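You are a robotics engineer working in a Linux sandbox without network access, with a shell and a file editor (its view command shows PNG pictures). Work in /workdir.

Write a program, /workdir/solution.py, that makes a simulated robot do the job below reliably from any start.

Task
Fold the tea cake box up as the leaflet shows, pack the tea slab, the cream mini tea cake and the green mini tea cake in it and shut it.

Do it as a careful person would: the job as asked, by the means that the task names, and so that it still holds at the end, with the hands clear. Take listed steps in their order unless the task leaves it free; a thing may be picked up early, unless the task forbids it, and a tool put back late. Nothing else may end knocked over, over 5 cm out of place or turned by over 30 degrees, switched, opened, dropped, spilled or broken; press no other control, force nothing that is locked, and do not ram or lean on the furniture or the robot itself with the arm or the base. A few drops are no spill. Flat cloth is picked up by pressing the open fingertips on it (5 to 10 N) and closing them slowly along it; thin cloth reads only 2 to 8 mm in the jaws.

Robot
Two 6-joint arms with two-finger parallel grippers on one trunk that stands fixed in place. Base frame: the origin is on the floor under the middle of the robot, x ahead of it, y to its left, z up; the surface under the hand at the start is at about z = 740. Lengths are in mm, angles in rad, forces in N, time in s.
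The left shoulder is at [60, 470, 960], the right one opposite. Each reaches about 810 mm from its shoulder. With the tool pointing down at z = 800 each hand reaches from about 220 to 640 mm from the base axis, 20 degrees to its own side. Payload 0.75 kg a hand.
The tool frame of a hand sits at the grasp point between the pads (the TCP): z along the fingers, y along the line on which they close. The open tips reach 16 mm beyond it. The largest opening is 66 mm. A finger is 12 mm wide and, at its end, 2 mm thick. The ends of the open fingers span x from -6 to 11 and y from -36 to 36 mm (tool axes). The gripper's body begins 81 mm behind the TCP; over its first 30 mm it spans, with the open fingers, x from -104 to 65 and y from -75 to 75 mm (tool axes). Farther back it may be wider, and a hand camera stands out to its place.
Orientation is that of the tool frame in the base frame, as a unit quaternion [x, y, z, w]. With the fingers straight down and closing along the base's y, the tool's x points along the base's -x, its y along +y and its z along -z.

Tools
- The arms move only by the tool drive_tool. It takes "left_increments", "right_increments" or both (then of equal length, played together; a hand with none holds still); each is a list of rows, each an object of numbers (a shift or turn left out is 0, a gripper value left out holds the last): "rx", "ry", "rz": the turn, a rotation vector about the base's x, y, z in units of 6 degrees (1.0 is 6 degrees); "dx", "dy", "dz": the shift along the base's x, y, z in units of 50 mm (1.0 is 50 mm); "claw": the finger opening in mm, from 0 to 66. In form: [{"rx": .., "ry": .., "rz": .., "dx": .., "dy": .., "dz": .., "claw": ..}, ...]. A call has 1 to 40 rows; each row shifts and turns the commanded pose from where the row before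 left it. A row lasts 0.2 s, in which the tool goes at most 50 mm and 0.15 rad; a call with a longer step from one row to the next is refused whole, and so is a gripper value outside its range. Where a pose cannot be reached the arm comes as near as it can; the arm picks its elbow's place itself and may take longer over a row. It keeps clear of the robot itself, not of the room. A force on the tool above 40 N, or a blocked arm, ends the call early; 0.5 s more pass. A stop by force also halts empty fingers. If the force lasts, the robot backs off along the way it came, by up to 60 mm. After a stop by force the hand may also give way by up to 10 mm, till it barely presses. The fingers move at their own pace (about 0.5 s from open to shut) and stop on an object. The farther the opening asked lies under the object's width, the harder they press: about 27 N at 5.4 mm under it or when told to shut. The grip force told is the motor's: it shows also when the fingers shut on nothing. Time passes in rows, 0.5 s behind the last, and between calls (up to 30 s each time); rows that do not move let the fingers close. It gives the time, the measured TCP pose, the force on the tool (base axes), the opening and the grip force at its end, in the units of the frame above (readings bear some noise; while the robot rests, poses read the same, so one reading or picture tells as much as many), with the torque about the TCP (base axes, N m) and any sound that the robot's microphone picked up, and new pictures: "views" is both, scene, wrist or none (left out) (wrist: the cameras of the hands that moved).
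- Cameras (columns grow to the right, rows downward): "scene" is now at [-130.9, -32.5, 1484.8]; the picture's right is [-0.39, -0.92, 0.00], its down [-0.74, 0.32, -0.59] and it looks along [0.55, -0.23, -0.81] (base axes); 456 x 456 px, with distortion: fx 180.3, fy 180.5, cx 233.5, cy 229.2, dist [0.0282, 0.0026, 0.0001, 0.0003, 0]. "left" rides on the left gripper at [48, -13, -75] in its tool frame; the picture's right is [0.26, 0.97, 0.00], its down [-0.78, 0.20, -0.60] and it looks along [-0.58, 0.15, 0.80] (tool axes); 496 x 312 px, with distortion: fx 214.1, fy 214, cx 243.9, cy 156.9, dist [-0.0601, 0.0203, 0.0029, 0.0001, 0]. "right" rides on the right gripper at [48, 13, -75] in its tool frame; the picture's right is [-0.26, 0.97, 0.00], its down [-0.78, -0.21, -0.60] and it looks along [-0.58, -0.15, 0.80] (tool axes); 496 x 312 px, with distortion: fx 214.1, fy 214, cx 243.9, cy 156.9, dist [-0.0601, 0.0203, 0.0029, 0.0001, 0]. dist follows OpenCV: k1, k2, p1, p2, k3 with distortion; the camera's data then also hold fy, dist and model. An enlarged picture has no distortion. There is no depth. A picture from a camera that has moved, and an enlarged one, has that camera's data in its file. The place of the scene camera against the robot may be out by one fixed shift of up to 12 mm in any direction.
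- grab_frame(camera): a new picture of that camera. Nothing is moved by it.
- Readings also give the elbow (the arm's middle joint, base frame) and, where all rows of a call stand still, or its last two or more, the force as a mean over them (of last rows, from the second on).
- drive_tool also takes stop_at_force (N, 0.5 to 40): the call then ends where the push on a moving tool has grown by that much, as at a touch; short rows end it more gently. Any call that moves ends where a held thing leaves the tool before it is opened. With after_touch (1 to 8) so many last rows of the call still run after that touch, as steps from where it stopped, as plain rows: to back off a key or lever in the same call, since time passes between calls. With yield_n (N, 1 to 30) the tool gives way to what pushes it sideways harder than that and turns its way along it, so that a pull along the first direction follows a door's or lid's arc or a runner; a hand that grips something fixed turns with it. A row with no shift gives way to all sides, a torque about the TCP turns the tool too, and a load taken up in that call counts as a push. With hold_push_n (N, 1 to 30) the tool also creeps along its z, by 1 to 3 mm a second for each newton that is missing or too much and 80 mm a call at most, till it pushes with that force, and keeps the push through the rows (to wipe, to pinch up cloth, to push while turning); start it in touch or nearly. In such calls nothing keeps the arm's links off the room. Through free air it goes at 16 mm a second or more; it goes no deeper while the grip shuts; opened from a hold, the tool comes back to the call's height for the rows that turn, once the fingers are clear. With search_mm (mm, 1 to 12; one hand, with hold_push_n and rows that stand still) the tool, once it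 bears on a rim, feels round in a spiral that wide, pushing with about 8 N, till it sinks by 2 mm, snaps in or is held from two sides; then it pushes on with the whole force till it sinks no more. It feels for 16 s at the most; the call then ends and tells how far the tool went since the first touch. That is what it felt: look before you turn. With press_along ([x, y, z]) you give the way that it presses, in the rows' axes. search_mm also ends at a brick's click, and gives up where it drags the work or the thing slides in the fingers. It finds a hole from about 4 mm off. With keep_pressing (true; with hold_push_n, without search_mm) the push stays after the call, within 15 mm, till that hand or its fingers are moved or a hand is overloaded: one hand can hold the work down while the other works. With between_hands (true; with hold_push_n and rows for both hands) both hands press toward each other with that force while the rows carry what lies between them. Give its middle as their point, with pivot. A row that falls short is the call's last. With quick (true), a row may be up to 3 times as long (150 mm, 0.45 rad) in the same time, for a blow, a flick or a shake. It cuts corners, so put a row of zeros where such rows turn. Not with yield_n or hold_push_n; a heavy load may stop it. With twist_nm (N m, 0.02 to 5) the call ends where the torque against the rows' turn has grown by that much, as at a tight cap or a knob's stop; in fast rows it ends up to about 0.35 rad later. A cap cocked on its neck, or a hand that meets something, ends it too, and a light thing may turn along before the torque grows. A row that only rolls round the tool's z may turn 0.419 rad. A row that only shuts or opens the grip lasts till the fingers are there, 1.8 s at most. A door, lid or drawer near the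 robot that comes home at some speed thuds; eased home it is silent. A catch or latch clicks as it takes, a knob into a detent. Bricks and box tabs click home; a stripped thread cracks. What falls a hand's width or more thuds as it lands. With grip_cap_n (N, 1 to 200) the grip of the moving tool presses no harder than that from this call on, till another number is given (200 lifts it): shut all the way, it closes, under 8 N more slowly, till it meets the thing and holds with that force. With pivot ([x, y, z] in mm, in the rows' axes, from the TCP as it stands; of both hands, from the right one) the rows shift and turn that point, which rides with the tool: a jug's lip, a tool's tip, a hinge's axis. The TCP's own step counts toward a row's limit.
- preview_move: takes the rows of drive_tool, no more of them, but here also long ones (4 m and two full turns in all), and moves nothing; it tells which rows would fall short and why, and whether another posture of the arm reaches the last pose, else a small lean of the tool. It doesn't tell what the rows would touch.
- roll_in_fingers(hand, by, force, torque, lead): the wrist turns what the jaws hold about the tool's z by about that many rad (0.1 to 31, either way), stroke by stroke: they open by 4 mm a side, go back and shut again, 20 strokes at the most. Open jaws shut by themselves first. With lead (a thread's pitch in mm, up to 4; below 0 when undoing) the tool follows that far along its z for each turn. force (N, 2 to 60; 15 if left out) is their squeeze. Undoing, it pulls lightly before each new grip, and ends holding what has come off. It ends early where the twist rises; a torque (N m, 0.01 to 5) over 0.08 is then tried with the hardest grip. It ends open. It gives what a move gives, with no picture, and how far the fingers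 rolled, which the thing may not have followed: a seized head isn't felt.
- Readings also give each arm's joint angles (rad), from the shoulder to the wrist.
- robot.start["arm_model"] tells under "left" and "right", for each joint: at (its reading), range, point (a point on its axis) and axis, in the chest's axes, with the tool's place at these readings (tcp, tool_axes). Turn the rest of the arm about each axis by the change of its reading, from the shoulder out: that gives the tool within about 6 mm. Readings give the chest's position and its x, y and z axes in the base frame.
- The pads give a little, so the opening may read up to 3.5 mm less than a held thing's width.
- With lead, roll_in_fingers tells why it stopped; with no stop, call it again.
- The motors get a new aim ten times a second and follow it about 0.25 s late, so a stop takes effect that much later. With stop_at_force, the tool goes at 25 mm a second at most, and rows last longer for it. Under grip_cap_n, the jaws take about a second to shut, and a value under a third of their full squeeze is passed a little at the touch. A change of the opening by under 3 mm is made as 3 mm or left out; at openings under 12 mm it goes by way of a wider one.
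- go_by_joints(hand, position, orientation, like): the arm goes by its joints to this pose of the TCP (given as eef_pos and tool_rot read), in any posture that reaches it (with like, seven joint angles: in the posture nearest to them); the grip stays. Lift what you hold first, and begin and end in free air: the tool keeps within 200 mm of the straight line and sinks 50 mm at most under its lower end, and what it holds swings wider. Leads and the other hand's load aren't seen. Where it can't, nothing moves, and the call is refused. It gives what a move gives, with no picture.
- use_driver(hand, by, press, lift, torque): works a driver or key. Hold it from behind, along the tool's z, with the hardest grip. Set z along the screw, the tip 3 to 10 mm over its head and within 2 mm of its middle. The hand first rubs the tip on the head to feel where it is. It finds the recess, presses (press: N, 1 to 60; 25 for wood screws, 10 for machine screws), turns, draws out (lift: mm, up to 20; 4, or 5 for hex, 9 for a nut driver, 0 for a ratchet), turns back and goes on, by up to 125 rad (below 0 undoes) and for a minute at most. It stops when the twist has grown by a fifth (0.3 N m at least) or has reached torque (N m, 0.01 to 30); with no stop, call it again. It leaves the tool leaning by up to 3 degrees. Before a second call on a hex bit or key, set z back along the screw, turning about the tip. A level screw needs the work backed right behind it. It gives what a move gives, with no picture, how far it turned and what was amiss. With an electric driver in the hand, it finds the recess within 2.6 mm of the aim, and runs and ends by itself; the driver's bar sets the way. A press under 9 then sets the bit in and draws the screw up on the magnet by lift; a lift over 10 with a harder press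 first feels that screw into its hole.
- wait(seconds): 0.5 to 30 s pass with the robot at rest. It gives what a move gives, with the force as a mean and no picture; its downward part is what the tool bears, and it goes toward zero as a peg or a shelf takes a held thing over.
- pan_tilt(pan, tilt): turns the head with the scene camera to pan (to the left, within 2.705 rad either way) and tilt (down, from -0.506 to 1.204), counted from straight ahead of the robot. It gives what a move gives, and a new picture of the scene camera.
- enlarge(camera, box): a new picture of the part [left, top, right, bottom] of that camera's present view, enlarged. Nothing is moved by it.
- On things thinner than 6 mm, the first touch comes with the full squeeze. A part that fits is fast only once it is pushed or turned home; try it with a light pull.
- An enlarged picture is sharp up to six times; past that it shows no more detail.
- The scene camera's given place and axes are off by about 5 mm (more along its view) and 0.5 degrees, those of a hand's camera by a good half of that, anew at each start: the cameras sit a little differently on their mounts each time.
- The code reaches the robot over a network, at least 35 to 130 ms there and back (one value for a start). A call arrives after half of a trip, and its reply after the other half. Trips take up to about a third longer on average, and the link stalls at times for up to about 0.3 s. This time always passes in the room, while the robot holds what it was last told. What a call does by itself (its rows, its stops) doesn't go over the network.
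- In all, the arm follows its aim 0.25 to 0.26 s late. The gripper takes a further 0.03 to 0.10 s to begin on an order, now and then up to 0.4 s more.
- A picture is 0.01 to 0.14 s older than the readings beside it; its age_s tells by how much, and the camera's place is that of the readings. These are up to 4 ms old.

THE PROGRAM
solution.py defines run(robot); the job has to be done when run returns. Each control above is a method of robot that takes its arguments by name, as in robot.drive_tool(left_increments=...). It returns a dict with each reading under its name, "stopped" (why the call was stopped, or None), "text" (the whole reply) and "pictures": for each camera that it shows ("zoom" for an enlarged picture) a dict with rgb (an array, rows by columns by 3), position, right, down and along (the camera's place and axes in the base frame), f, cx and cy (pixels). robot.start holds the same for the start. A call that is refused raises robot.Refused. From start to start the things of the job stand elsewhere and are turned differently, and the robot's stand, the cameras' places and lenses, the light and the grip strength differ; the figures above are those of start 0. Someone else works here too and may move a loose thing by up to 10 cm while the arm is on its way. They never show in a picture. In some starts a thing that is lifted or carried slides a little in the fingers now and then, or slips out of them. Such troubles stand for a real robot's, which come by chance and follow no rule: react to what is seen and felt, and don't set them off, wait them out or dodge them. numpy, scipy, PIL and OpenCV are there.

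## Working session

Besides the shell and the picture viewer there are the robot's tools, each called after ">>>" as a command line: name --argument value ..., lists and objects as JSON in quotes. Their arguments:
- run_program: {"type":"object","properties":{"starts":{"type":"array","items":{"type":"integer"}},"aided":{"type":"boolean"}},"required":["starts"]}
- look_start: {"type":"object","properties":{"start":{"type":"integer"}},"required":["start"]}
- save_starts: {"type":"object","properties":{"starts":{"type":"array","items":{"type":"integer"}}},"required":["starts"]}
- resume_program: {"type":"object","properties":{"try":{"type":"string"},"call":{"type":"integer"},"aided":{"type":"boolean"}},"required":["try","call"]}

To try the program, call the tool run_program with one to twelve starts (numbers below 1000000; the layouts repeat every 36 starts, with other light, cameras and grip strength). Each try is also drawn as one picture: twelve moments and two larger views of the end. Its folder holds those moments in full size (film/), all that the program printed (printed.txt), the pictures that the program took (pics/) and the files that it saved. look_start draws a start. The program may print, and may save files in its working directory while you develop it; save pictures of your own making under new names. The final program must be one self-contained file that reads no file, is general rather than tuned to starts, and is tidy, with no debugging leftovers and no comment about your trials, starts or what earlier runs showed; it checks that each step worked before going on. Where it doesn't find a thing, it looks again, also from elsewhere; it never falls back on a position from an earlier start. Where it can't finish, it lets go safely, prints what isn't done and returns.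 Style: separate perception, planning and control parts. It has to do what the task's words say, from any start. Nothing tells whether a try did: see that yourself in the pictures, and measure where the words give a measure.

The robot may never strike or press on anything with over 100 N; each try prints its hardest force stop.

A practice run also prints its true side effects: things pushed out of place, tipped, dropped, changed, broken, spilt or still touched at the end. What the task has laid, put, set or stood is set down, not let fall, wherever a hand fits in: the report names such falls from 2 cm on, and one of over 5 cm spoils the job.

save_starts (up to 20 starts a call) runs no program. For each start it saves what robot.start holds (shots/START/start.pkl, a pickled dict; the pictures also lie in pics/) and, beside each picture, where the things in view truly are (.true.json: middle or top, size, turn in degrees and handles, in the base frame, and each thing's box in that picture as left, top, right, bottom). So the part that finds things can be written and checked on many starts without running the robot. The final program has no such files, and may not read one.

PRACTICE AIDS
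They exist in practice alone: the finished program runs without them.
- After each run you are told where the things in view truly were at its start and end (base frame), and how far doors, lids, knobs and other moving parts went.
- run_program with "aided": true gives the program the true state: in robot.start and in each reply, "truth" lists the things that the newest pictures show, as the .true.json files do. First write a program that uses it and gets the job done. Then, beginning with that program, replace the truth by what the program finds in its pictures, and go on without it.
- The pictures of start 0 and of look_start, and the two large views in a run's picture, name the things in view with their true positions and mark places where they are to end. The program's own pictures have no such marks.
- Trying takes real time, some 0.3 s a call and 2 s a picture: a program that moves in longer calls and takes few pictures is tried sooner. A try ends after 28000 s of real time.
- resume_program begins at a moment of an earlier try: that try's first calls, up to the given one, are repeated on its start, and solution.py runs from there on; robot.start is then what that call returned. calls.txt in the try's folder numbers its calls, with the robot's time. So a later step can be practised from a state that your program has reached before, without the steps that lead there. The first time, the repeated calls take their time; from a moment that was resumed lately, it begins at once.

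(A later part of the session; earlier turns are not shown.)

```bash
cd /workdir && cat src/c_planning.py src/d_control.py
```

```text
# ---------------------------------------------------------------------------------------------------------------------
# Planning
# ---------------------------------------------------------------------------------------------------------------------

PLATE_EDGE, PLATE_TOP = 185, 833  # the robot's own base plate
GRIP_HEIGHT = 9  # of the pads over the underside of a piece of tea

FRONT_HINGE, BACK_HINGE, LID_HINGE = vec(66.5, 1.4), vec(-66.5, 1.4), vec(-66.5, 51.9)  # (y, z) on the shut box
RIDGE = (-82, 60)  # where a fingertip presses the top of the front wall
LATCHED = {'front wall': 89.5, 'wall top': 82, 'inner wall': 98, 'far side': 89, 'near side': 89,
           'far front ear': 90, 'near front ear': 90}
UNLATCHED = {'front wall': 48, 'wall top': 15, 'inner wall': 80, 'far side': 82, 'near side': 82}
SHUT = {'back wall': 88, 'lid': 93, 'flap': 86}

Station = namedtuple('Station', 'from_plate from_edge from_back farthest y')
STATIONS = {  # the room that each piece of work needs about the middle of the box, and where both hands reach it
    'far side': Station(115, 60, 204, 372, 55), 'near side': Station(223, 175, 112, 480, 55),
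    'far ear': Station(145, 90, 185, 400, 55), 'near ear': Station(200, 90, 125, 440, 55),
    'inner wall': Station(155, 95, 178, 392, 47),
    'far wing': Station(130, 90, 196, 395, 115), 'near wing': Station(210, 165, 112, 470, 115),
    'flap': Station(155, 95, 112, 470, 115), 'inside': Station(165, 95, 140, 402, 45)}


def from_own_side(side, lean):
    """Tool axes of a hand that leans in from its own side, with its camera block underneath."""
    return attitude(90 * side, -90 * side, lean)


def ray(way, angle):
    """The direction that rises by `angle` from the level direction `way`."""
    return way * cosd(angle) + Z * sind(angle)


def rearward(angle):
    """The direction (y, z) that rises by `angle` from the lid's side of the box."""
    return vec(-cosd(angle), sind(angle))


class Crease:
    """How a flat panel is folded, in the box's frame: the outer finger of one hand bites its free edge,
    pries it `up` and pushes it `over`, while the other hand holds the blank down at `held_at`.

    `lift` is the push round the crease, `press` the last push, and `least` the fold that has to remain.
    The finger pushes toward the crease with `bite` to pry, and later with `chock`, fading between the angles `fade`.
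    """

    def __init__(self, panel, hand, hinge, length, held_at, lift, least, over=None, press=0, lean=0, up=27,
                 chock=5.5, fade=(25, 60)):
        self.panel, self.hand, self.length, self.held_at = panel, hand, length, held_at
        self.lift, self.least, self.over, self.press = lift, least, over, press
        self.up, self.chock, self.fade = up, chock, fade
        self.hinge, self.way = vec(*hinge, 0), vec(*PANELS[panel][2], 0)
        across = self.way[0] != 0
        upright = from_own_side(SIDES[hand], lean) if across else attitude(0, 180, lean)
        self.rot = turnd(np.cross(Z, self.way), 9.5) @ upright
        self.opening, self.bite = (66, 11.5) if across else (35, 15)
        self.springs_to = 0.53 * (over - 10) if over else 0.3 * up
        self.tip = (HEEL if lean else TIP) + np.sign(self.rot[:, 1] @ self.way) * self.opening / 2 * Y
        self.start = self.hinge + (length + 8) * self.way


CREASES = {crease.panel: crease for crease in (
    Crease('far side', 'left', (96.5, 35), 50.5, (0, -20), lift=4.5, least=76, over=170, press=23, lean=24),
    Crease('near side', 'right', (-96.5, -35), 50.5, (0, 20), lift=4.5, least=76, over=170, press=23, lean=24),
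    Crease('inner wall', 'left', (0, 121), 51, (0, -40), lift=5, least=72, over=176, press=16, chock=8, fade=(40, 80)),
    Crease('far wing', 'right', (92.7, -193), 41.8, (0, -142), lift=4.5, least=84, over=176, press=15, lean=24),
    Crease('near wing', 'right', (-92.7, -193), 41.8, (0, -142), lift=4.5, least=84, over=176, press=15, lean=14),
    Crease('flap', 'right', (-25, -240), 41, (15, -142), lift=7, least=47, over=120, press=4))}
# The inner wall's crease is first softened with a finger on the front wall, or the creases beside it would give instead.
BEGUN_CREASE = Crease('inner wall', 'left', (24, 121), 51, (6, 81), lift=6, least=9, lean=14, up=55)
BEGUN_HOLD = attitude(-90, 75, 34)


class Ear:
    """How an ear is swung in, in the box's frame: the hand on its side of the box does it."""

    LEANS = {'far back ear': 27, 'near back ear': 5, 'far front ear': 15, 'near front ear': 0}

    def __init__(self, panel):
        end, side = panel.split()[:2]
        self.panel, self.wall, self.station, self.front = panel, end + ' side', end + ' ear', side == 'front'
        self.hand, self.held_at = ('left', (0, -110)) if self.front else ('right', (0, 95))
        self.signs = vec(ENDS[end], SIDES[self.hand], 1)
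        self.rot = from_own_side(SIDES[self.hand], self.LEANS[panel])
        self.tip = TIP + np.sign(self.rot[0, 1] * ENDS[end]) * 33 * Y

    def sweep(self, angle):
        """Where the outer fingertip is when the ear has come round by `angle`. It pushes low, so that
        the side wall stays upright, and rises on the way, so that the ear clears the floor."""
        hinge = vec(np.interp(angle, [45, 90, 130], [99.5, 100.5, 96.5]), 63, np.interp(angle, [20, 90], [12, 28]))
        return self.signs * (hinge + 47 * vec(-sind(angle), cosd(angle), 0))

    def squeeze(self, angle, outer):
        """Middle and opening of jaws whose inner finger draws the ear on toward the side wall."""
        inner = 95 - 42 * sind(angle) + 1.4 * cosd(angle)
        opening = min(66, outer - inner)
        along = 63 + 42 * cosd(angle) + np.interp(angle, [110, 160], [6, 0])
        return self.signs * vec(inner + opening / 2, along, 26), opening


def calibration_views(side, box):
    """Poses of a hand over the blank that between them show how each of its joints is off."""
    arm, facing = Arm(side), 90 * side
    anchor = vec(min(box.pose[0], 420), box.pose[1] - 50, TABLE)
    for (x, y, z), rot in (((0, -30, 130), from_own_side(side, 28)), ((70, -60, 70), from_own_side(side, 30)),
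                           ((-50, 50, 110), attitude(0, -facing, 10)), ((-50, -20, 110), attitude(0, -facing, 45)),
                           ((10, 40, 110), attitude(160 - 20 * side, 0, 20)),
                           ((-20, 100, 120), attitude(-facing, -facing, 10))):
        for back in range(12):
            point = anchor + vec(x, y * side, z) + back * vec(-10, 20 * side, 0)
            if arm.inverse(point - rot @ TIP, rot)[1] > 0.08:
                yield point, rot
                break


def columns(points, step=20):
    """Points, and more of them straight down to the table."""
    stack = np.vstack([points - drop * Z for drop in range(0, 260, step)])
    return stack[stack[:, 2] > TABLE + 2]


def standing_card(box):
    edges = box.placed(EDGE_PANELS, EDGE_POINTS)
    return columns(edges[edges[:, 2] > TABLE + 8])


Transfer = namedtuple('Transfer', 'take put spot')  # the tool's axes at both ends, and the pose that the tea gets


class Bench:
    """The free strip of the table, and where on it the box and the tea can go."""

    SPOTS = {'tea slab': [(8, -36)], 'cream cake': [(37.5, 19), (-37.5, 19)], 'green cake': [(-37.5, 19), (37.5, 19)]}
    LANE = -262  # the blank keeps to the left of this y

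    def __init__(self, clutter):
        lane = clutter[abs(clutter[:, 1]) < 260, 0]
        self.edge, self.back = lane[lane < 340].max(initial=230), lane[lane > 480].min(initial=760)
        self.clutter = clutter[(clutter[:, 0] > self.edge + 20) & (clutter % 12 == clutter[:1] % 12).all(1)]
        plate = [(x, y, PLATE_TOP) for x in (PLATE_EDGE, PLATE_EDGE - 30) for y in range(-640, 200, 20)]
        self.fixtures = columns(np.vstack([plate, np.c_[self.clutter, [TABLE + 250] * len(self.clutter)]]), 30)
        self.arm = Arm(SIDES['right'])

    def station(self, work, box):
        """The pose that the box has to be brought to for a piece of work, or None if it lies well."""
        need, (x, y, yaw) = STATIONS[work], box.pose
        high = min(self.back - need.from_back, need.farthest)
        low = min(max(PLATE_EDGE + need.from_plate, self.edge + need.from_edge), high + 10)
        if low - 6 <= x <= high + 6 and abs(y - need.y) < 9 and abs(yaw) < 4.5:
            return None
        margin = min(8, (high - low) / 2)
        return vec(np.clip(x, low + margin, high - margin), need.y, 0)

    @staticmethod
    def drag_spots(box, goal):
        """Where each hand presses on the blank to slide it, and how it leans; the right one only if it reaches.
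        The farther apart they press, and the nearer to corners, the less they slip when the blank has to turn."""
        ends, card = (box, Box(goal, box.folds.values())), standing_card(box)

        def lean_at(side, spot):
            if min(end.at(*spot, 0)[0] for end in ends) < PLATE_EDGE + 95:
                return None
            for lean in (20, 12, 28, 34):
                rot, arm = from_own_side(side, lean), Arm(side)
                room = min(arm.inverse(end.at(*spot, z) - rot @ HEEL, rot)[1] for end in ends for z in (0, 80))
                if room > 0.13 and hand_gap(hand_blocks(side, 0), box.at(*spot, CARD) - rot @ HEEL, rot, card) > 14:
                    return lean
            return None

        diagonals = [((-85, 50), (80, -228)), ((85, 50), (-80, -228))]
        for spots in (*diagonals, *itertools.product(((0, 50), (0, -25), (0, -70)), ((0, -228), (0, -195), (50, -228)))):
            leans = [lean_at(side, spot) for side, spot in zip(SIDES.values(), spots)]
            if all(leans):
                return dict(zip(SIDES, zip(spots, leans)))
        return {'left': ((0, -50), 20)}

    def in_the_way(self, tea):
        x, y, _ = tea.placed(tea.pose, tea.corners).T
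        return ((y > self.LANE) & (x < max(self.edge + 175, 410) + 185)).any()

    def inside(self, tea, box):
        """Whether a piece of tea lies within the walls of the box."""
        x, y, _ = box.local(tea.placed(tea.pose, tea.corners)).T
        return abs(x).max() < 98 and y.min() > -65.5 and y.max() < 62

    def spots_in(self, box, tea, others):
        spots = [vec(*box.at(x, y, 0)[:2], box.pose[2], TABLE + CARD) for x, y in self.SPOTS[tea.name]]
        return [spot for spot in spots if self.distance(tea, spot, others) > 1.5][:1]

    def spots_aside(self, tea, others):
        """Places for a piece of tea to wait in, clear of the blank's lane."""
        spots = [vec(x, y, 0, TABLE) for x in range(max(self.edge + 70, 340), min(self.back - 70, 540), 30)
                 for y in range(self.LANE - 45, -500, -25)]
        free = [min(self.distance(tea, spot, others), np.linalg.norm(self.clutter - spot[:2], axis=1).min(initial=1e3) - 70,
                    45) - np.linalg.norm(spot[:2] - tea.pose[:2]) / 50 for spot in spots]
        return [spots[k] for k in np.argsort(free)[::-1][:5] if free[k] > 10]

    @staticmethod
    def distance(tea, spot, others):
        rim = tea.placed(spot, tea.rim)[:, None, :2]
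        gaps = [np.linalg.norm(rim - other.placed(other.pose, other.rim)[:, :2], axis=2).min()
                * (np.linalg.norm(spot[:2] - other.pose[:2]) > 45) for other in others]
        return min(gaps, default=1e3)

    def awkwardness(self, point, rot, opening, obstacles):
        """Grows as the right hand, with its pads at this pose, nears obstacles or the ends of its joints."""
        position = point - rot @ PADS
        q, room = self.arm.inverse(position, rot)
        if room < 0.06 or q[4] < 0.25:
            return np.inf
        near = obstacles[np.linalg.norm(obstacles - position + 80 * rot[:, 2], axis=1) < 180]
        gap = hand_gap(hand_blocks(self.arm.side, opening), position, rot, near)
        return 20 / min(gap, 25) + 0.15 / min(room, 0.4) + 0.4 / min(q[4], 0.7) if gap > 1 else np.inf

    def grips(self, tea, pose, opening, obstacles, twists=((0, 0),)):
        """The ways that the hand can hold a piece of tea at a pose: cost, lean and tool axes."""
        point = vec(*pose[:2], pose[3] + GRIP_HEIGHT)
        facings = range(0, 360, 15) if tea.round else (pose[2], pose[2] + 180)
        for facing, lean, (skew, tilt) in itertools.product(facings, (-20, 0, 12, 20, 28, 35), twists):
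            rot = turnd(Z, facing + skew) @ turnd(X, tilt) @ attitude(0, 180, lean)
            cost = self.awkwardness(point, rot, opening, obstacles) + abs(skew) / 6 + abs(tilt) / 3 + abs(lean - 20) / 80
            if cost < np.inf:
                yield cost, lean, rot

    def passable(self, tea, transfer, height, obstacles):
        """Whether the hand can carry a piece straight from where it lies to its spot."""
        spin, last = rotvec(transfer.put @ transfer.take.T), None
        for t in np.linspace(0, 1, 9):
            point = vec(*(tea.pose + (transfer.spot - tea.pose) * t)[:2], TABLE + height + GRIP_HEIGHT)
            rot = from_rotvec(spin * t) @ transfer.take
            q = self.arm.inverse(point - rot @ PADS, rot)[0]
            if self.awkwardness(point, rot, 66, obstacles) > 6 or (last is not None and abs(q - last).max() > 1):
                return False
            last = q
        return True

    def transfer(self, tea, spots, height, box, others):
        """The best way to take a piece of tea to one of the spots, or None."""
        rims = [columns(other.placed(other.pose, other.rim)) for other in others]
        obstacles = np.vstack([self.fixtures, standing_card(box), *rims])
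        twists = [(0, 0)] if tea.round else list(itertools.product(range(-24, 25, 12), (-12, 0, 12)))
        takes = list(self.grips(tea, tea.pose, 66, obstacles, twists))
        ways = [(cost + more + rank / 5 + np.linalg.norm(rotvec(put @ take.T)) / 2, Transfer(take, put, spot))
                for rank, spot in enumerate(spots) for cost, lean, put in self.grips(tea, spot, tea.width + 7, obstacles)
                for more, same, take in takes if same == lean]
        ways.sort(key=lambda way: way[0])
        return next((way for _, way in ways[:150] if self.passable(tea, way, height, obstacles)), None)

# ---------------------------------------------------------------------------------------------------------------------
# Control
# ---------------------------------------------------------------------------------------------------------------------

class Hand:
    """One arm. Turns true poses of a fingertip into drive rows, making up for soft, sticky joints.

    Moves are queued here and played by the driver. A force is what the tip pushes with: the joints
    are told to go that much beyond the pose.
    """

    JOINTS = [0, 1, 3, 4, 5, 6]
    SLACK = vec(4.9, 12.2, 8.9, 2.9, 3.0, 5.6) / 1000
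    STIFFNESS = vec(69, 230, 225, 70, 40, 10)

    def __init__(self, name, reading, belief):
        self.name, self.side, self.belief = name, SIDES[name], belief
        self.arm, self.tip = Arm(self.side), TIP
        self.restart(reading)

    def note(self, reading):
        rot = Rotation.from_quat(reading[self.name + '_tool_rot']).as_matrix()
        near = np.array(reading[self.name + '_joint angles'])[self.JOINTS]
        self.read_q = self.arm.inverse(vec(*reading[self.name + '_eef_pos']), rot, near)[0]
        self.opening = reading[self.name + '_opening']

    def restart(self, reading):
        """Take the measured pose as the commanded one, as the robot does after a stop."""
        self.note(reading)
        self.q, self.drag, self.force, self.path = self.read_q, np.zeros(6), NONE, []
        self.commanded = self.queued = self.read_q - self.arm.sag(self.read_q)

    def pose_at(self, q):
        position, rot = self.arm.forward(q, self.belief[self.name])
        return position + rot @ self.tip, rot

    def aim(self):
        return self.pose_at(self.q)

    def where(self):
        return self.pose_at(self.read_q)

    def lag(self):
        return self.aim()[0] - self.where()[0]

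    def room(self, point, rot):
        return self.arm.inverse(point - rot @ self.tip, rot, None, self.belief[self.name])[1]

    def solve(self, point, rot, near=None):
        q, room = self.arm.inverse(point - rot @ self.tip, rot, near, self.belief[self.name])
        if room < 0.02:
            raise Trouble(f'the {self.name} hand cannot reach {np.round(point)}')
        return q

    def step(self, q, force=None, claw=None):
        """Queue the row that takes the joints to `q`."""
        self.force = self.force if force is None else force
        self.drag = np.clip(self.drag + (q - self.q) / 0.002, -1, 1)
        self.q = q
        command = (q - self.arm.sag(q) + self.SLACK * self.drag
                   + self.arm.torques(q, self.force, self.aim()[0]) / self.STIFFNESS)
        self.path += self.bridge(self.queued, command, claw)
        self.queued = command

    def bridge(self, start, end, claw):
        """Joint commands from `start` to `end`, each within one row's limits."""
        (p0, r0), (p1, r1) = self.arm.forward(start), self.arm.forward(end)
        parts = int(max(np.linalg.norm(p1 - p0) / 45, np.linalg.norm(rotvec(r1 @ r0.T)) / 0.14)) + 1
        return [(start + (end - start) * (part + 1) / parts, claw) for part in range(parts)]

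    def rows(self, count):
        """The next `count` queued commands as increments."""
        rows, (p0, r0) = [], self.arm.forward(self.commanded)
        for command, claw in self.path[:count]:
            p1, r1 = self.arm.forward(command)
            values = np.r_[(p1 - p0) / 50, np.degrees(rotvec(r1 @ r0.T)) / 6]
            rows.append(dict(zip(('dx', 'dy', 'dz', 'rx', 'ry', 'rz'), map(float, values))))
            if claw is not None:
                rows[-1]['claw'] = float(np.clip(claw, 0, 66))
            p0, r0 = p1, r1
        return rows + [{'dx': 0.0}] * (count - len(rows))

    def played(self, count):
        if self.path:
            self.commanded, self.path = self.path[:count][-1][0], self.path[count:]

    def rejoin(self, count):
        """Go on from where a harmless stop after `count` rows has left the hand."""
        self.path = self.path[count:] or [(self.queued, None)]
        self.commanded = self.read_q - self.arm.sag(self.read_q)
        self.path[:1] = self.bridge(self.commanded, *self.path[0])

    def rebase(self, error):
        """The robot's commanded pose has turned out to lie off by these joint angles."""
        self.commanded = self.queued = self.queued + error

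    def to(self, point, rot=None, force=None, claw=None):
        self.step(self.solve(point, self.aim()[1] if rot is None else rot, self.q), force, claw)

    def line(self, point, rot=None, pace=15.0, force=None, claw=None, rows=1):
        """Queue a straight move at `pace` mm a row; the force changes evenly on the way."""
        (p0, r0), f0 = self.aim(), self.force
        f1 = f0 if force is None else force
        spin = NONE if rot is None else rotvec(rot @ r0.T)
        count = max(rows, int(max(np.linalg.norm(point - p0) / pace, np.linalg.norm(spin) / 0.09)) + 1)
        for t in np.arange(1, count + 1) / count:
            self.to(p0 + (point - p0) * t, from_rotvec(spin * t) @ r0, f0 + (f1 - f0) * t, claw)

    def shift(self, by, **how):
        self.line(self.aim()[0] + by, **how)

    def push(self, force, rows=3):
        self.shift(NONE, force=force, rows=rows)

    def jaws(self, opening, rows=4):
        self.shift(NONE, claw=opening, rows=rows)

    def swing(self, point, rot, claw=None):
        """Queue a move through free air along a straight line in joint space."""
        q0, q1 = self.q, self.solve(point, rot)
        poses = [self.arm.forward(q0 + (q1 - q0) * t) for t in np.linspace(0, 1, 11)]
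        count = 2 + int(10 * max(max(np.linalg.norm(a[0] - b[0]) / 35, np.linalg.norm(rotvec(a[1] @ b[1].T)) / 0.125)
                                 for a, b in zip(poses, poses[1:])))
        for t in np.arange(1, count + 1) / count:
            self.step(q0 + (q1 - q0) * t, NONE, claw)

    def trim(self):
        """Queue rows that take out what is left between the planned and the measured joints."""
        q, error = self.q, self.q - self.read_q
        self.q = q - error * (abs(error) > 0.002)
        self.step(q)
        self.step(q)


class Driver:
    """Plays the rows that the hands have queued."""

    def __init__(self, robot, belief):
        self.robot, self.clicks, self.unsure = robot, 0, True
        self.hands = [Hand(name, robot.start, belief) for name in SIDES]

    def go(self, **options):
        while any(hand.path for hand in self.hands):
            count = min(40, max(len(hand.path) for hand in self.hands))
            rows = {hand.name + '_increments': hand.rows(count) for hand in self.hands if hand.path}
            try:
                reading = self.robot.drive_tool(**rows, **options)
            except self.robot.Refused as refusal:
                self.forget()
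                raise Trouble(f'a move was refused ({refusal})') from refusal
            self.clicks += str(reading.get('heard')).count('click')
            stop = reading['stopped'] or ''.join(str(value) for key, value in reading.items() if 'reach' in key)
            self.unsure |= bool(stop)
            for hand in self.hands:
                hand.note(reading)
                if 'held thing left' in stop:
                    hand.rejoin(int(re.search(r'row (\d+)', stop).group(1)) - 1)
                elif stop:
                    hand.restart(reading)
                else:
                    hand.played(count)
            if stop and 'held thing left' not in stop:
                raise Trouble(f'a move was cut short ({stop})')

    def forget(self):
        """Drop what is queued."""
        for hand in self.hands:
            if hand.path:
                hand.q, hand.queued, hand.force, hand.path = hand.read_q, hand.commanded, NONE, []

    def settle(self, hand):
        """Bring a hand to rest on its aim in free air."""
        self.go()
        hand.trim()
        self.go()
        if np.linalg.norm(hand.lag()) > 2:
            hand.rebase(np.clip(hand.read_q - hand.q, -0.015, 0.015))
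            hand.trim()
            self.go()

    def zero(self):
        """Find where the robot's commanded poses lie, by a small slow move there and back in free air."""
        errors = []
        for sign in (1, -1):
            for hand in self.hands:
                q = hand.q
                for t in (3, 6, 5, 4, 3, 2, 1, 0):
                    hand.step(q + sign * t * vec(1, 1, -1, 1, 1, -1) * 0.006)
            self.go()
            errors.append([hand.read_q - hand.q for hand in self.hands])
        for hand, error in zip(self.hands, np.mean(errors, 0)):
            hand.rebase(error)
        self.unsure = False
```

```bash
cd /workdir && cat src/d_moves.py
```

```text
class Moves:
    """What the hands do with the box and the tea."""

    HOLD = 18  # the push that pins the blank down
    FULL_GRIP = 200

    def __init__(self, robot, belief):
        self.belief, self.driver = belief, Driver(robot, belief)
        self.left, self.right = self.hands = self.driver.hands
        self.pins = {}  # the hands that hold the box down, and where
        self.load = None  # the tea in the right hand: where it lay, how it was taken and how high it is carried

    @property
    def box(self):
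        return self.belief.box()

    def pair(self, name):
        """The hand of this name, and the other one."""
        return self.hands[::SIDES[name]]

    def go(self, **options):
        self.driver.go(**options)

    def grip(self, hand, force):
        self.go()
        hand.jaws(0, rows=8 if force < 8 else 6)
        self.go(grip_cap_n=force)

    def rise(self, hand, height):
        """Stop pushing and go straight up, as far as the arm can."""
        if hand.force.any():
            hand.push(NONE, rows=2)
        point, rot = hand.aim()
        for goal in np.arange(TABLE + height, point[2], -10):
            if hand.room(vec(*point[:2], goal), rot) > 0.025:
                return hand.line(vec(*point[:2], goal), pace=20)
        return None

    def lift_clear(self):
        """Raise the hands; one that pins the box goes last, so that the other cannot carry it along."""
        for hand in self.hands:
            if hand not in self.pins:
                self.rise(hand, 110)
        self.go()
        for hand in self.pins:
            self.rise(hand, 110)
        self.pins = {}
        self.go()

    def park(self, *hands):
        """Take the hands out of the way and out of the scene camera's view."""
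        for hand in hands or self.hands:
            self.rise(hand, 110)
            hand.tip, home = TIP, vec(330, 400 * hand.side, 990)
            if np.linalg.norm(hand.aim()[0] - home) > 20:
                hand.swing(home, from_own_side(hand.side, 10))
        self.go()
        if self.driver.unsure and not hands:
            self.driver.zero()

    def let_go(self):
        """Give up the move in hand: stop pushing, pin the box again, and open the jaws if they may be on something."""
        self.driver.forget()
        for hand in self.hands:
            hand.push(NONE)
        for hand, spot in self.pins.items():
            if np.linalg.norm(hand.aim()[0] - self.box.at(*spot, CARD)) > 30:
                self.poise_to_hold(hand, spot, 32)
                self.hold(hand, spot, 0)
            hand.push(-10 * Z)
        self.go()
        if self.load and self.holds(self.load[0]):
            tea, pose, rot, height = self.load
            self.rise(self.right, height + GRIP_HEIGHT)
            self.over(pose, rot, height)
            self.set_down(tea, pose)
        for hand in self.hands:
            if hand.opening > 1.5 or self.load:
                hand.jaws(66)
        self.load = None
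        self.go()

    def withdraw(self):
        """Let go and lift the hands, even if there is more trouble on the way."""
        for _ in range(3):
            with contextlib.suppress(Trouble):
                self.let_go()
                self.lift_clear()
                return

    def poise(self, hand, tip, point, rot, opening, height=80):
        """Bring a point of the fingers over a place on the box."""
        box = self.box
        self.rise(hand, 70)
        hand.tip = tip
        hand.swing(box.at(*point[:2], height), box.rot @ rot, opening)

    def poise_to_hold(self, hand, spot, lean=28):
        self.poise(hand, HEEL, spot, self.box.rot.T @ from_own_side(hand.side, lean), 0)

    def hold(self, hand, spot, force=HOLD):
        """Come down on the flat card from above and pin it to the table."""
        box, self.pins[hand] = self.box, spot
        hand.line(box.at(*spot, max(15, hand.aim()[0][2] - TABLE)))
        hand.line(box.at(*spot, 15))
        hand.line(box.at(*spot, CARD), pace=4)
        hand.push(-force * Z)

    def drag(self, hands, goal, pace=12):
        """Slide the box over the table under the fingertips that press on it."""
        box, way = self.box, goal - self.box.pose
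        grips = [box.local(hand.aim()[0]) for hand in hands]
        count = 2 + int((np.linalg.norm(way[:2]) + 3 * abs(way[2])) / pace)
        for t in np.arange(1, count + 1) / count:
            x, y, yaw = box.pose + way * t
            for hand, grip in zip(hands, grips):
                point = vec(x, y, TABLE) + turnd(Z, yaw) @ grip
                hand.to(point, force=-8 * Z + 3.5 * unit(point - hand.aim()[0]))
        for hand in hands:
            hand.push(-8 * Z, rows=2)
        self.pins = {}
        self.go()

    def touch_down(self, hand, crease):
        """Set the biting fingertip on the table beyond a panel's edge. Gives the crease's place at the height felt."""
        start = self.box.at(*crease.start)
        hand.line(vec(*start[:2], hand.aim()[0][2]))
        hand.line(start + 12 * Z)
        hand.line(start - 2.5 * Z, pace=3)
        hand.push(-4 * Z, rows=2)
        self.go()
        return vec(*self.box.at(*crease.hinge)[:2], hand.where()[0][2])

    def bite(self, hand, holder, crease, hinge, force, seat=0.0):
        """Slide the fingertip against the panel's edge, pressing it down with `seat` so that it bites at the foot."""
        way = self.box.along(*crease.way)
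        hand.line(hinge + (crease.length + 8) * way, force=-2 * Z)
        hand.line(hinge + (crease.length - 1) * way, force=-3 * way - 1.5 * Z, rows=4)
        hand.push(-3 * way - seat * Z, rows=2)
        hand.line(hinge + crease.length * way, force=-force * way - seat * Z, rows=3)
        holder.push(-self.HOLD * Z + force / 2 * way, rows=9)
        self.go()

    def pry(self, hand, holder, crease, hinge):
        """Lift a flat panel by the friction on its edge, so that it keeps a gap that a fingertip can enter.
        Gives the crease's place as felt at the edge."""
        way, length = self.box.along(*crease.way), crease.length
        self.bite(hand, holder, crease, hinge, crease.bite, seat=6)
        hinge = hinge + np.clip((hand.where()[0] - hinge) @ way - length, -4, 4) * way
        hand.push(-crease.bite * way - 2 * Z, rows=1)
        for angle in (0, *range(2, 15, 3), *range(17, crease.up + 18, 4)):
            lift = crease.lift * np.interp(angle, [0, 10, 30], [0, 0.62, 0.95])
            bite = crease.bite * np.interp(angle, [29, 49], [1, 0.55])
            hand.to(hinge + length * ray(way, angle), force=lift * ray(way, angle + 90) - bite * ray(way, 0.85 * angle))
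            if angle > min(crease.up - 8, 28):
                self.go()
                edge = hand.where()[0] - hinge
                if np.hypot(edge @ way, edge[2]) < length - 9:
                    raise Trouble('the fingertip slipped off the edge')
                if edge @ ray(way, crease.up + 90) > 0:
                    break
        holder.push(-self.HOLD * Z, rows=2)
        hand.line(hinge + (length + 3) * ray(way, crease.up - 8), force=NONE, rows=2)
        hand.line(hinge + (length + 10) * ray(way, crease.up / 2), rows=2)
        hand.line(hinge + (length + 8) * way, pace=3)
        return hinge

    def push_over(self, hand, holder, crease, hinge):
        """Push a panel far over, since the card springs back about half of the way."""
        way = self.box.along(*crease.way)

        def under(angle):
            radius = crease.length - np.interp(angle, [25, 60, 100, 150], [0, 12, 12, 9])
            return hinge + radius * ray(way, angle) + np.interp(angle, [90, 180], [0, 4]) * Z

        self.bite(hand, holder, crease, hinge, crease.chock)
        for angle in (2, 5, 9, 14, 20, 26, 33, *np.linspace(40, crease.over, (crease.over - 30) // 10)):
            push = (crease.lift * np.interp(angle, [0, 15, 30, 90], [0, 0.6, 0.9, 0.6]) * ray(way, angle + 90)
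                    - np.interp(angle, crease.fade, [crease.chock, 0]) * ray(way, angle))
            hand.to(under(angle), force=push)
            holder.push(-self.HOLD * Z - (push @ way) / 2 * way, rows=1)
        hand.push(crease.press * ray(way, crease.over + 90), rows=4)
        self.go()
        holder.push(-self.HOLD * Z, rows=2)
        hand.push(NONE, rows=2)
        for angle in np.arange(crease.over, crease.springs_to - 30, -15):
            hand.to(under(angle))
        hand.line(hinge + (crease.length * cosd(crease.springs_to - 30) + 12) * way + 95 * Z)
        self.go()

    def swing_ear(self, hand, ear):
        box = self.box
        hand.tip = ear.tip
        hand.line(box.at(*ear.sweep(-80)[:2], 70), box.rot @ ear.rot, claw=66)
        hand.line(box.at(*ear.sweep(-80)))
        for angle in (*range(-65, 51, 12), *range(60, 161, 10)):
            hand.to(box.at(*ear.sweep(angle)), force=-1.5 * (angle > 0) * box.along(*ear.signs * vec(cosd(angle), sind(angle), 0)))
        for angle in (145, 130, 115):
            hand.to(box.at(*ear.sweep(angle)), force=NONE)
        hand.shift(45 * Z)
        self.go()

    def pinch_ear(self, hand, ear):
        """Fold an ear flat against its side wall, so that it stays square."""
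        box = self.box

        def jaws_at(angle, outer, up=0):
            point, opening = ear.squeeze(angle, outer)
            hand.line(box.at(*point) + up * Z, box.rot @ ear.rot, claw=opening)

        hand.tip = TIP
        jaws_at(55, 132, up=48)
        jaws_at(55, 132)
        for angle in (65, 80, 95, 110, 120, 130, 140, 150, 160):
            jaws_at(angle, np.interp(angle, [90, 130, 160], [117.5, 109.5, 102.5]))
        hand.line(box.at(*ear.signs * vec(94, 21, 26)), claw=0, rows=6)
        self.go(grip_cap_n=10)
        for angle in (160, 145, 130, 115, 100, 85, 75):
            jaws_at(angle, 120)
        hand.shift(48 * Z)
        self.go()

    def nudge_wall(self, hand, ear):
        """Push a side wall upright again after its ears have drawn it outward."""
        box, sign = self.box, ear.signs[0]
        self.rise(hand, 74)
        hand.tip = ear.tip
        hand.line(box.at(sign * 127, 15, 74), box.rot @ ear.rot, claw=66)
        hand.line(box.at(sign * 127, 15, 32))
        hand.line(box.at(sign * 97.5, 15, 32), pace=6, force=box.along(-sign, 0, 0))
        hand.line(box.at(sign * 117, 15, 36), force=NONE)
        hand.shift(40 * Z)
        self.go()
        self.belief.guess(ear.wall, 84, 2)

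    def lift_front_wall(self, x):
        """Pull the flat front wall up by the standing inner wall, so that it keeps a gap for a fingertip."""
        box, hand = self.box, self.left
        hand.tip = TIP
        hand.line(box.at(x, 123, 75), box.rot @ attitude(0), claw=45)
        hand.line(box.at(x, 123, 32))
        self.grip(hand, self.FULL_GRIP)
        for angle in range(5, 46, 5):
            hand.to(box.at(x, 64.5 + 57 * cosd(angle), 31.4 + 57 * sind(angle)), force=5 * Z)
        hand.line(box.at(x, 114, 54), force=NONE)
        hand.jaws(66, rows=3)
        self.go()

    def straddle(self, x, outer, inner, **how):
        """Put the left fingertips at two places (y, z) across the front wall."""
        box, span = self.box, outer - inner
        self.left.tip = TIP
        self.left.line(box.at(x, *(outer + inner) / 2), box.rot @ attitude(0, -90, np.degrees(np.arctan2(-span[1], span[0]))),
                       claw=min(66, np.linalg.norm(span)), **how)

    def raise_front_wall(self, x, start):
        """Raise the front wall from the fold `start` with the outer finger; the inner one comes over the inner wall."""
        def jaws_at(angle, radius, back=0.0, **how):
            lean = np.interp(angle, [10, 40, 90], [30, 36, 48])
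            outer = FRONT_HINGE + radius * vec(cosd(angle), sind(angle)) + 3 * vec(sind(angle), -cosd(angle))
            outer += back * vec(sind(lean), cosd(lean))
            opening = np.interp(angle, [15, 30, 45, 55], [42, 46, 58, 66])
            self.straddle(x, outer, outer + opening * vec(-cosd(lean), sind(lean)), **how)

        if start < 30:
            self.straddle(x, vec(144, 40), vec(79, 51))
            jaws_at(6, 70)
            first = 8
        else:
            first = start - 10
            jaws_at(first, 44, back=60)
        for angle in np.linspace(first, 88, 10):
            push = 3 * (angle > first) * self.box.along(0, -sind(angle), cosd(angle))
            jaws_at(angle, np.interp(angle, [10, 50], [50, 44]), force=push)
        self.go()

    def roll_inner_wall(self, x):
        """Press the inner wall down over the ears. The front wall gives way a little until the inner wall slopes down;
        if it came in instead, it would drag the ears inward, where they prop the inner wall up."""
        hand = self.left

        def wall_at(angle):
            fold = np.interp(angle, [90, 103, 120, 145], [88, 85, 84, 89])
            return vec(cosd(fold), sind(fold))

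        def jaws_at(angle, outward, down):
            wall, way = wall_at(angle), vec(-sind(angle), cosd(angle))
            outer = FRONT_HINGE + np.interp(angle, [55, 120, 180], [44, 29, 16]) * wall + vec(3.2, 0)
            inner = FRONT_HINGE + 55.5 * wall - vec(1, 0) + 42 * way + 2.4 * vec(way[1], -way[0])
            self.straddle(x, outer, inner, force=self.box.along(0, outward, -down), rows=2)

        def reached(aim):
            self.go()
            point, rot = hand.where()
            y, z = self.box.local(point - rot[:, 1] * hand.opening / 2)[1:] - FRONT_HINGE - 55.5 * wall_at(aim)
            return np.degrees(np.arctan2(-y, z)) % 360

        self.driver.clicks = 0
        for aim in (55, 70, 90):
            jaws_at(aim, -3.5, 3 * (aim > 80))
        angle, outward, down = reached(aim), 0, 5
        while angle < 155:
            if down > 16:
                raise Trouble('the inner wall does not go down')
            aim = min(178, angle + 13)
            jaws_at(aim, outward, down)
            before, angle = angle, reached(aim)
            outward = np.clip(outward + 0.2 * hand.lag() @ self.box.along(0, 1, 0), -3, 4)
            down += 2 * (angle < before + 4)

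    def pinch_front(self, x):
        """Squeeze the foot of the inner wall against the front wall, and poise the other hand over their top."""
        box, left, right = self.box, self.left, self.right
        left.line(box.at(x, 66, 15), box.rot @ attitude(0), pace=3, force=-2 * Z, claw=16)
        left.line(box.at(x, 66, 11), pace=2)
        self.grip(left, self.FULL_GRIP)
        self.rise(right, 72)
        right.line(box.at(*RIDGE, 72), box.rot @ attitude(-85, 65, 15))
        self.go()

    def latch(self):
        """The right hand presses the wall's top down while the left one lets the tabs slide over their slots."""
        box, left, right = self.box, self.left, self.right
        right.line(box.at(*RIDGE, 62))
        self.driver.settle(right)
        right.line(box.at(*RIDGE, 54.5), force=-27 * Z, rows=6)
        self.go()
        for _ in range(5):
            if right.lag()[2] > 10:
                raise Trouble('the fingertip slipped off the front wall')
            left.jaws(15, rows=5)
            self.go()
            if self.driver.clicks > 1:
                right.push(NONE)
                left.shift(NONE, force=NONE, claw=50, rows=4)
                return self.go()
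            self.grip(left, self.FULL_GRIP)
        raise Trouble('the tabs do not click into their slots')

    def over(self, pose, rot, height, **how):
        """Bring the right hand's pads to `height` above where they would hold a piece of tea at this pose."""
        self.right.line(vec(*pose[:2], pose[3] + GRIP_HEIGHT + height), rot, **how)

    def poise_over(self, tea, rot):
        self.right.tip = PADS
        self.right.swing(vec(*tea.pose[:2], TABLE + GRIP_HEIGHT + 75), rot, 66)
        self.go()

    def holds(self, tea):
        return tea.width - 9 < self.right.opening < tea.width + 5

    def take(self, tea, rot, height):
        """Pick a piece of tea up with a grip that leaves no dent."""
        self.over(tea.pose, rot, 24)
        self.driver.settle(self.right)
        self.over(tea.pose, rot, 0, pace=8)
        self.grip(self.right, 4.5)
        self.load = tea, tea.pose, rot, height
        if not self.holds(tea):
            raise Trouble('the fingers missed it')
        self.over(tea.pose, rot, height, pace=12)

    def set_down(self, tea, spot, offset=NONE, slide=NONE):
        """Lower what the right hand holds onto a spot, coming in `slide` beside it, and let go.
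        `offset` is how far it lies off the middle of the pads."""
        hand, point = self.right, vec(*spot[:2], spot[3] + GRIP_HEIGHT) - offset
        hand.line(vec(*(point + slide)[:2], hand.aim()[0][2]))
        self.driver.settle(hand)
        hand.line(point + slide + 5 * Z, pace=10)
        hand.line(point + 3 * Z, pace=3)
        hand.line(point - Z, rows=2)
        hand.jaws(tea.width + 7)
        hand.shift(75 * Z, pace=10)
        self.go()
        tea.pose, tea.level, self.load = spot, spot[3], None

    def across(self, y, z):
        return self.box.at(0, y, z)

    def brace_front(self):
        """Pin the box down by the inner corner of its front wall."""
        self.left.line(self.across(53, 64))
        self.left.line(self.across(53, 51.5), pace=3)
        self.left.push(self.box.along(0, -1, -12))

    def lift_lid(self):
        """Pull the lid and the back wall up by the flap, so that they keep a gap for the fingers."""
        hand = self.right

        def pose(angle):
            lean = max(28 - angle, -13)
            return self.across(*BACK_HINGE + 174 * rearward(angle) + 17 * rearward(90 - lean)), self.box.rot @ attitude(0, 90, lean)

        point, rot = pose(0)
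        hand.line(point - 70 * rot[:, 2], rot, claw=34)
        hand.line(point)
        self.grip(hand, 15)
        for angle in (*range(3, 73, 3), *range(67, 31, -5)):
            hand.to(*pose(angle))
        hand.jaws(50)
        hand.shift(40 * Z)
        self.go()

    def raise_lid(self, start):
        """Push the lid and the back wall upright from underneath, beginning at the fold `start`."""
        hand, box = self.right, self.box

        def pose(angle, radius=150):
            lean = np.interp(angle, [55, 90], [62, 36])
            gap = 2 + 25 * np.tan(np.radians(max(0, 113 - lean - angle)))
            return self.across(*BACK_HINGE + radius * rearward(angle) + gap * rearward(angle - 90)), box.rot @ attitude(0, 90, lean)

        hand.line(self.across(-285, 180), box.rot @ attitude(0, 90, 15), claw=0)
        hand.line(*pose(start, 200))
        hand.line(*pose(start))
        for angle in np.linspace(start + 3, 90, 13):
            hand.to(*pose(angle), force=1.5 * box.along(0, *rearward(angle + 90)))
        self.go()

    def lower_lid(self, angle, force, brace=0.0, radius=None):
        """Queue a row that pushes the lid to this fold with the upper finger; the lower one backs the back wall."""
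        radius = radius or np.interp(angle, [5, 45, 59, 60, 90], [98, 56, 46, 57, 61])
        upper = LID_HINGE + radius * rearward(90 + angle) + 2 * rearward(angle)
        lean, opening = np.interp(angle, [60, 75, 90], [36, 23, 9]), np.interp(angle, [10, 35], [0, 66])
        self.right.to(self.across(*upper - opening / 2 * vec(cosd(lean), sind(lean))), self.box.rot @ attitude(0, 90, lean),
                      force=self.box.along(0, *force * rearward(angle + 180) + vec(brace, 0)), claw=opening)

    def tip_lid(self):
        """Bring the upright lid forward until its flap hangs over the front wall."""
        for angle in (*range(0, 31, 5), *range(33, 58, 3)):
            self.lower_lid(angle, 2 + angle / 30)
        self.go()
        if np.linalg.norm(self.right.lag()) > 14:
            raise Trouble('the lid jams')
        for radius in (46, 49, 52, 55, 57):
            self.lower_lid(60, 4, radius=radius)
        self.go()

    def tuck_flap(self):
        """The left hand turns the flap in behind the front wall while the right one presses the lid home."""
        left, right, box = self.left, self.right, self.box

        def on_flap(lid, fold):
            return self.across(*LID_HINGE + 123 * rearward(90 + lid) + 29 * rearward(90 + lid + fold) + 2.5 * rearward(lid + fold))

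        left.push(NONE, rows=2)
        for point in (self.across(76, 66), self.across(90, 105), on_flap(60, 40)):
            left.line(point)
        self.go()
        for fold in (*range(48, 81, 8), *range(85, 110, 4)):
            force = np.interp(fold, [55, 109], [0, 4.5])
            left.to(on_flap(60, fold), force=force * box.along(0, *rearward(240 + fold)))
            self.lower_lid(60, 4, 0.7 * force)
        self.go()
        for angle in range(62, 73, 2):
            self.lower_lid(angle, 4, 3.2)
            left.to(on_flap(angle, 109))
        for angle in (74, 76, 78):
            self.lower_lid(angle, 5, 3.2)
            left.to(self.across(53.5, 60), force=box.along(0, -4.5, -1))
        self.go()
        for share in (0.66, 0.33, 0):
            self.lower_lid(78, 5, 3.2 * share)
            left.to(self.across(61.5 - 8 * share, 61), force=box.along(0, -4.5 * share, 0))
        left.shift(box.along(0, 25, 8), pace=8)
        self.go()
        for angle in range(80, 91, 2):
            self.lower_lid(angle, 7)
        right.push(-12 * Z)
        self.go()
        right.push(NONE, rows=2)
        right.shift(box.along(0, -3, 8), pace=2)
        right.shift(box.along(0, -10, 50))
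        self.go()
```

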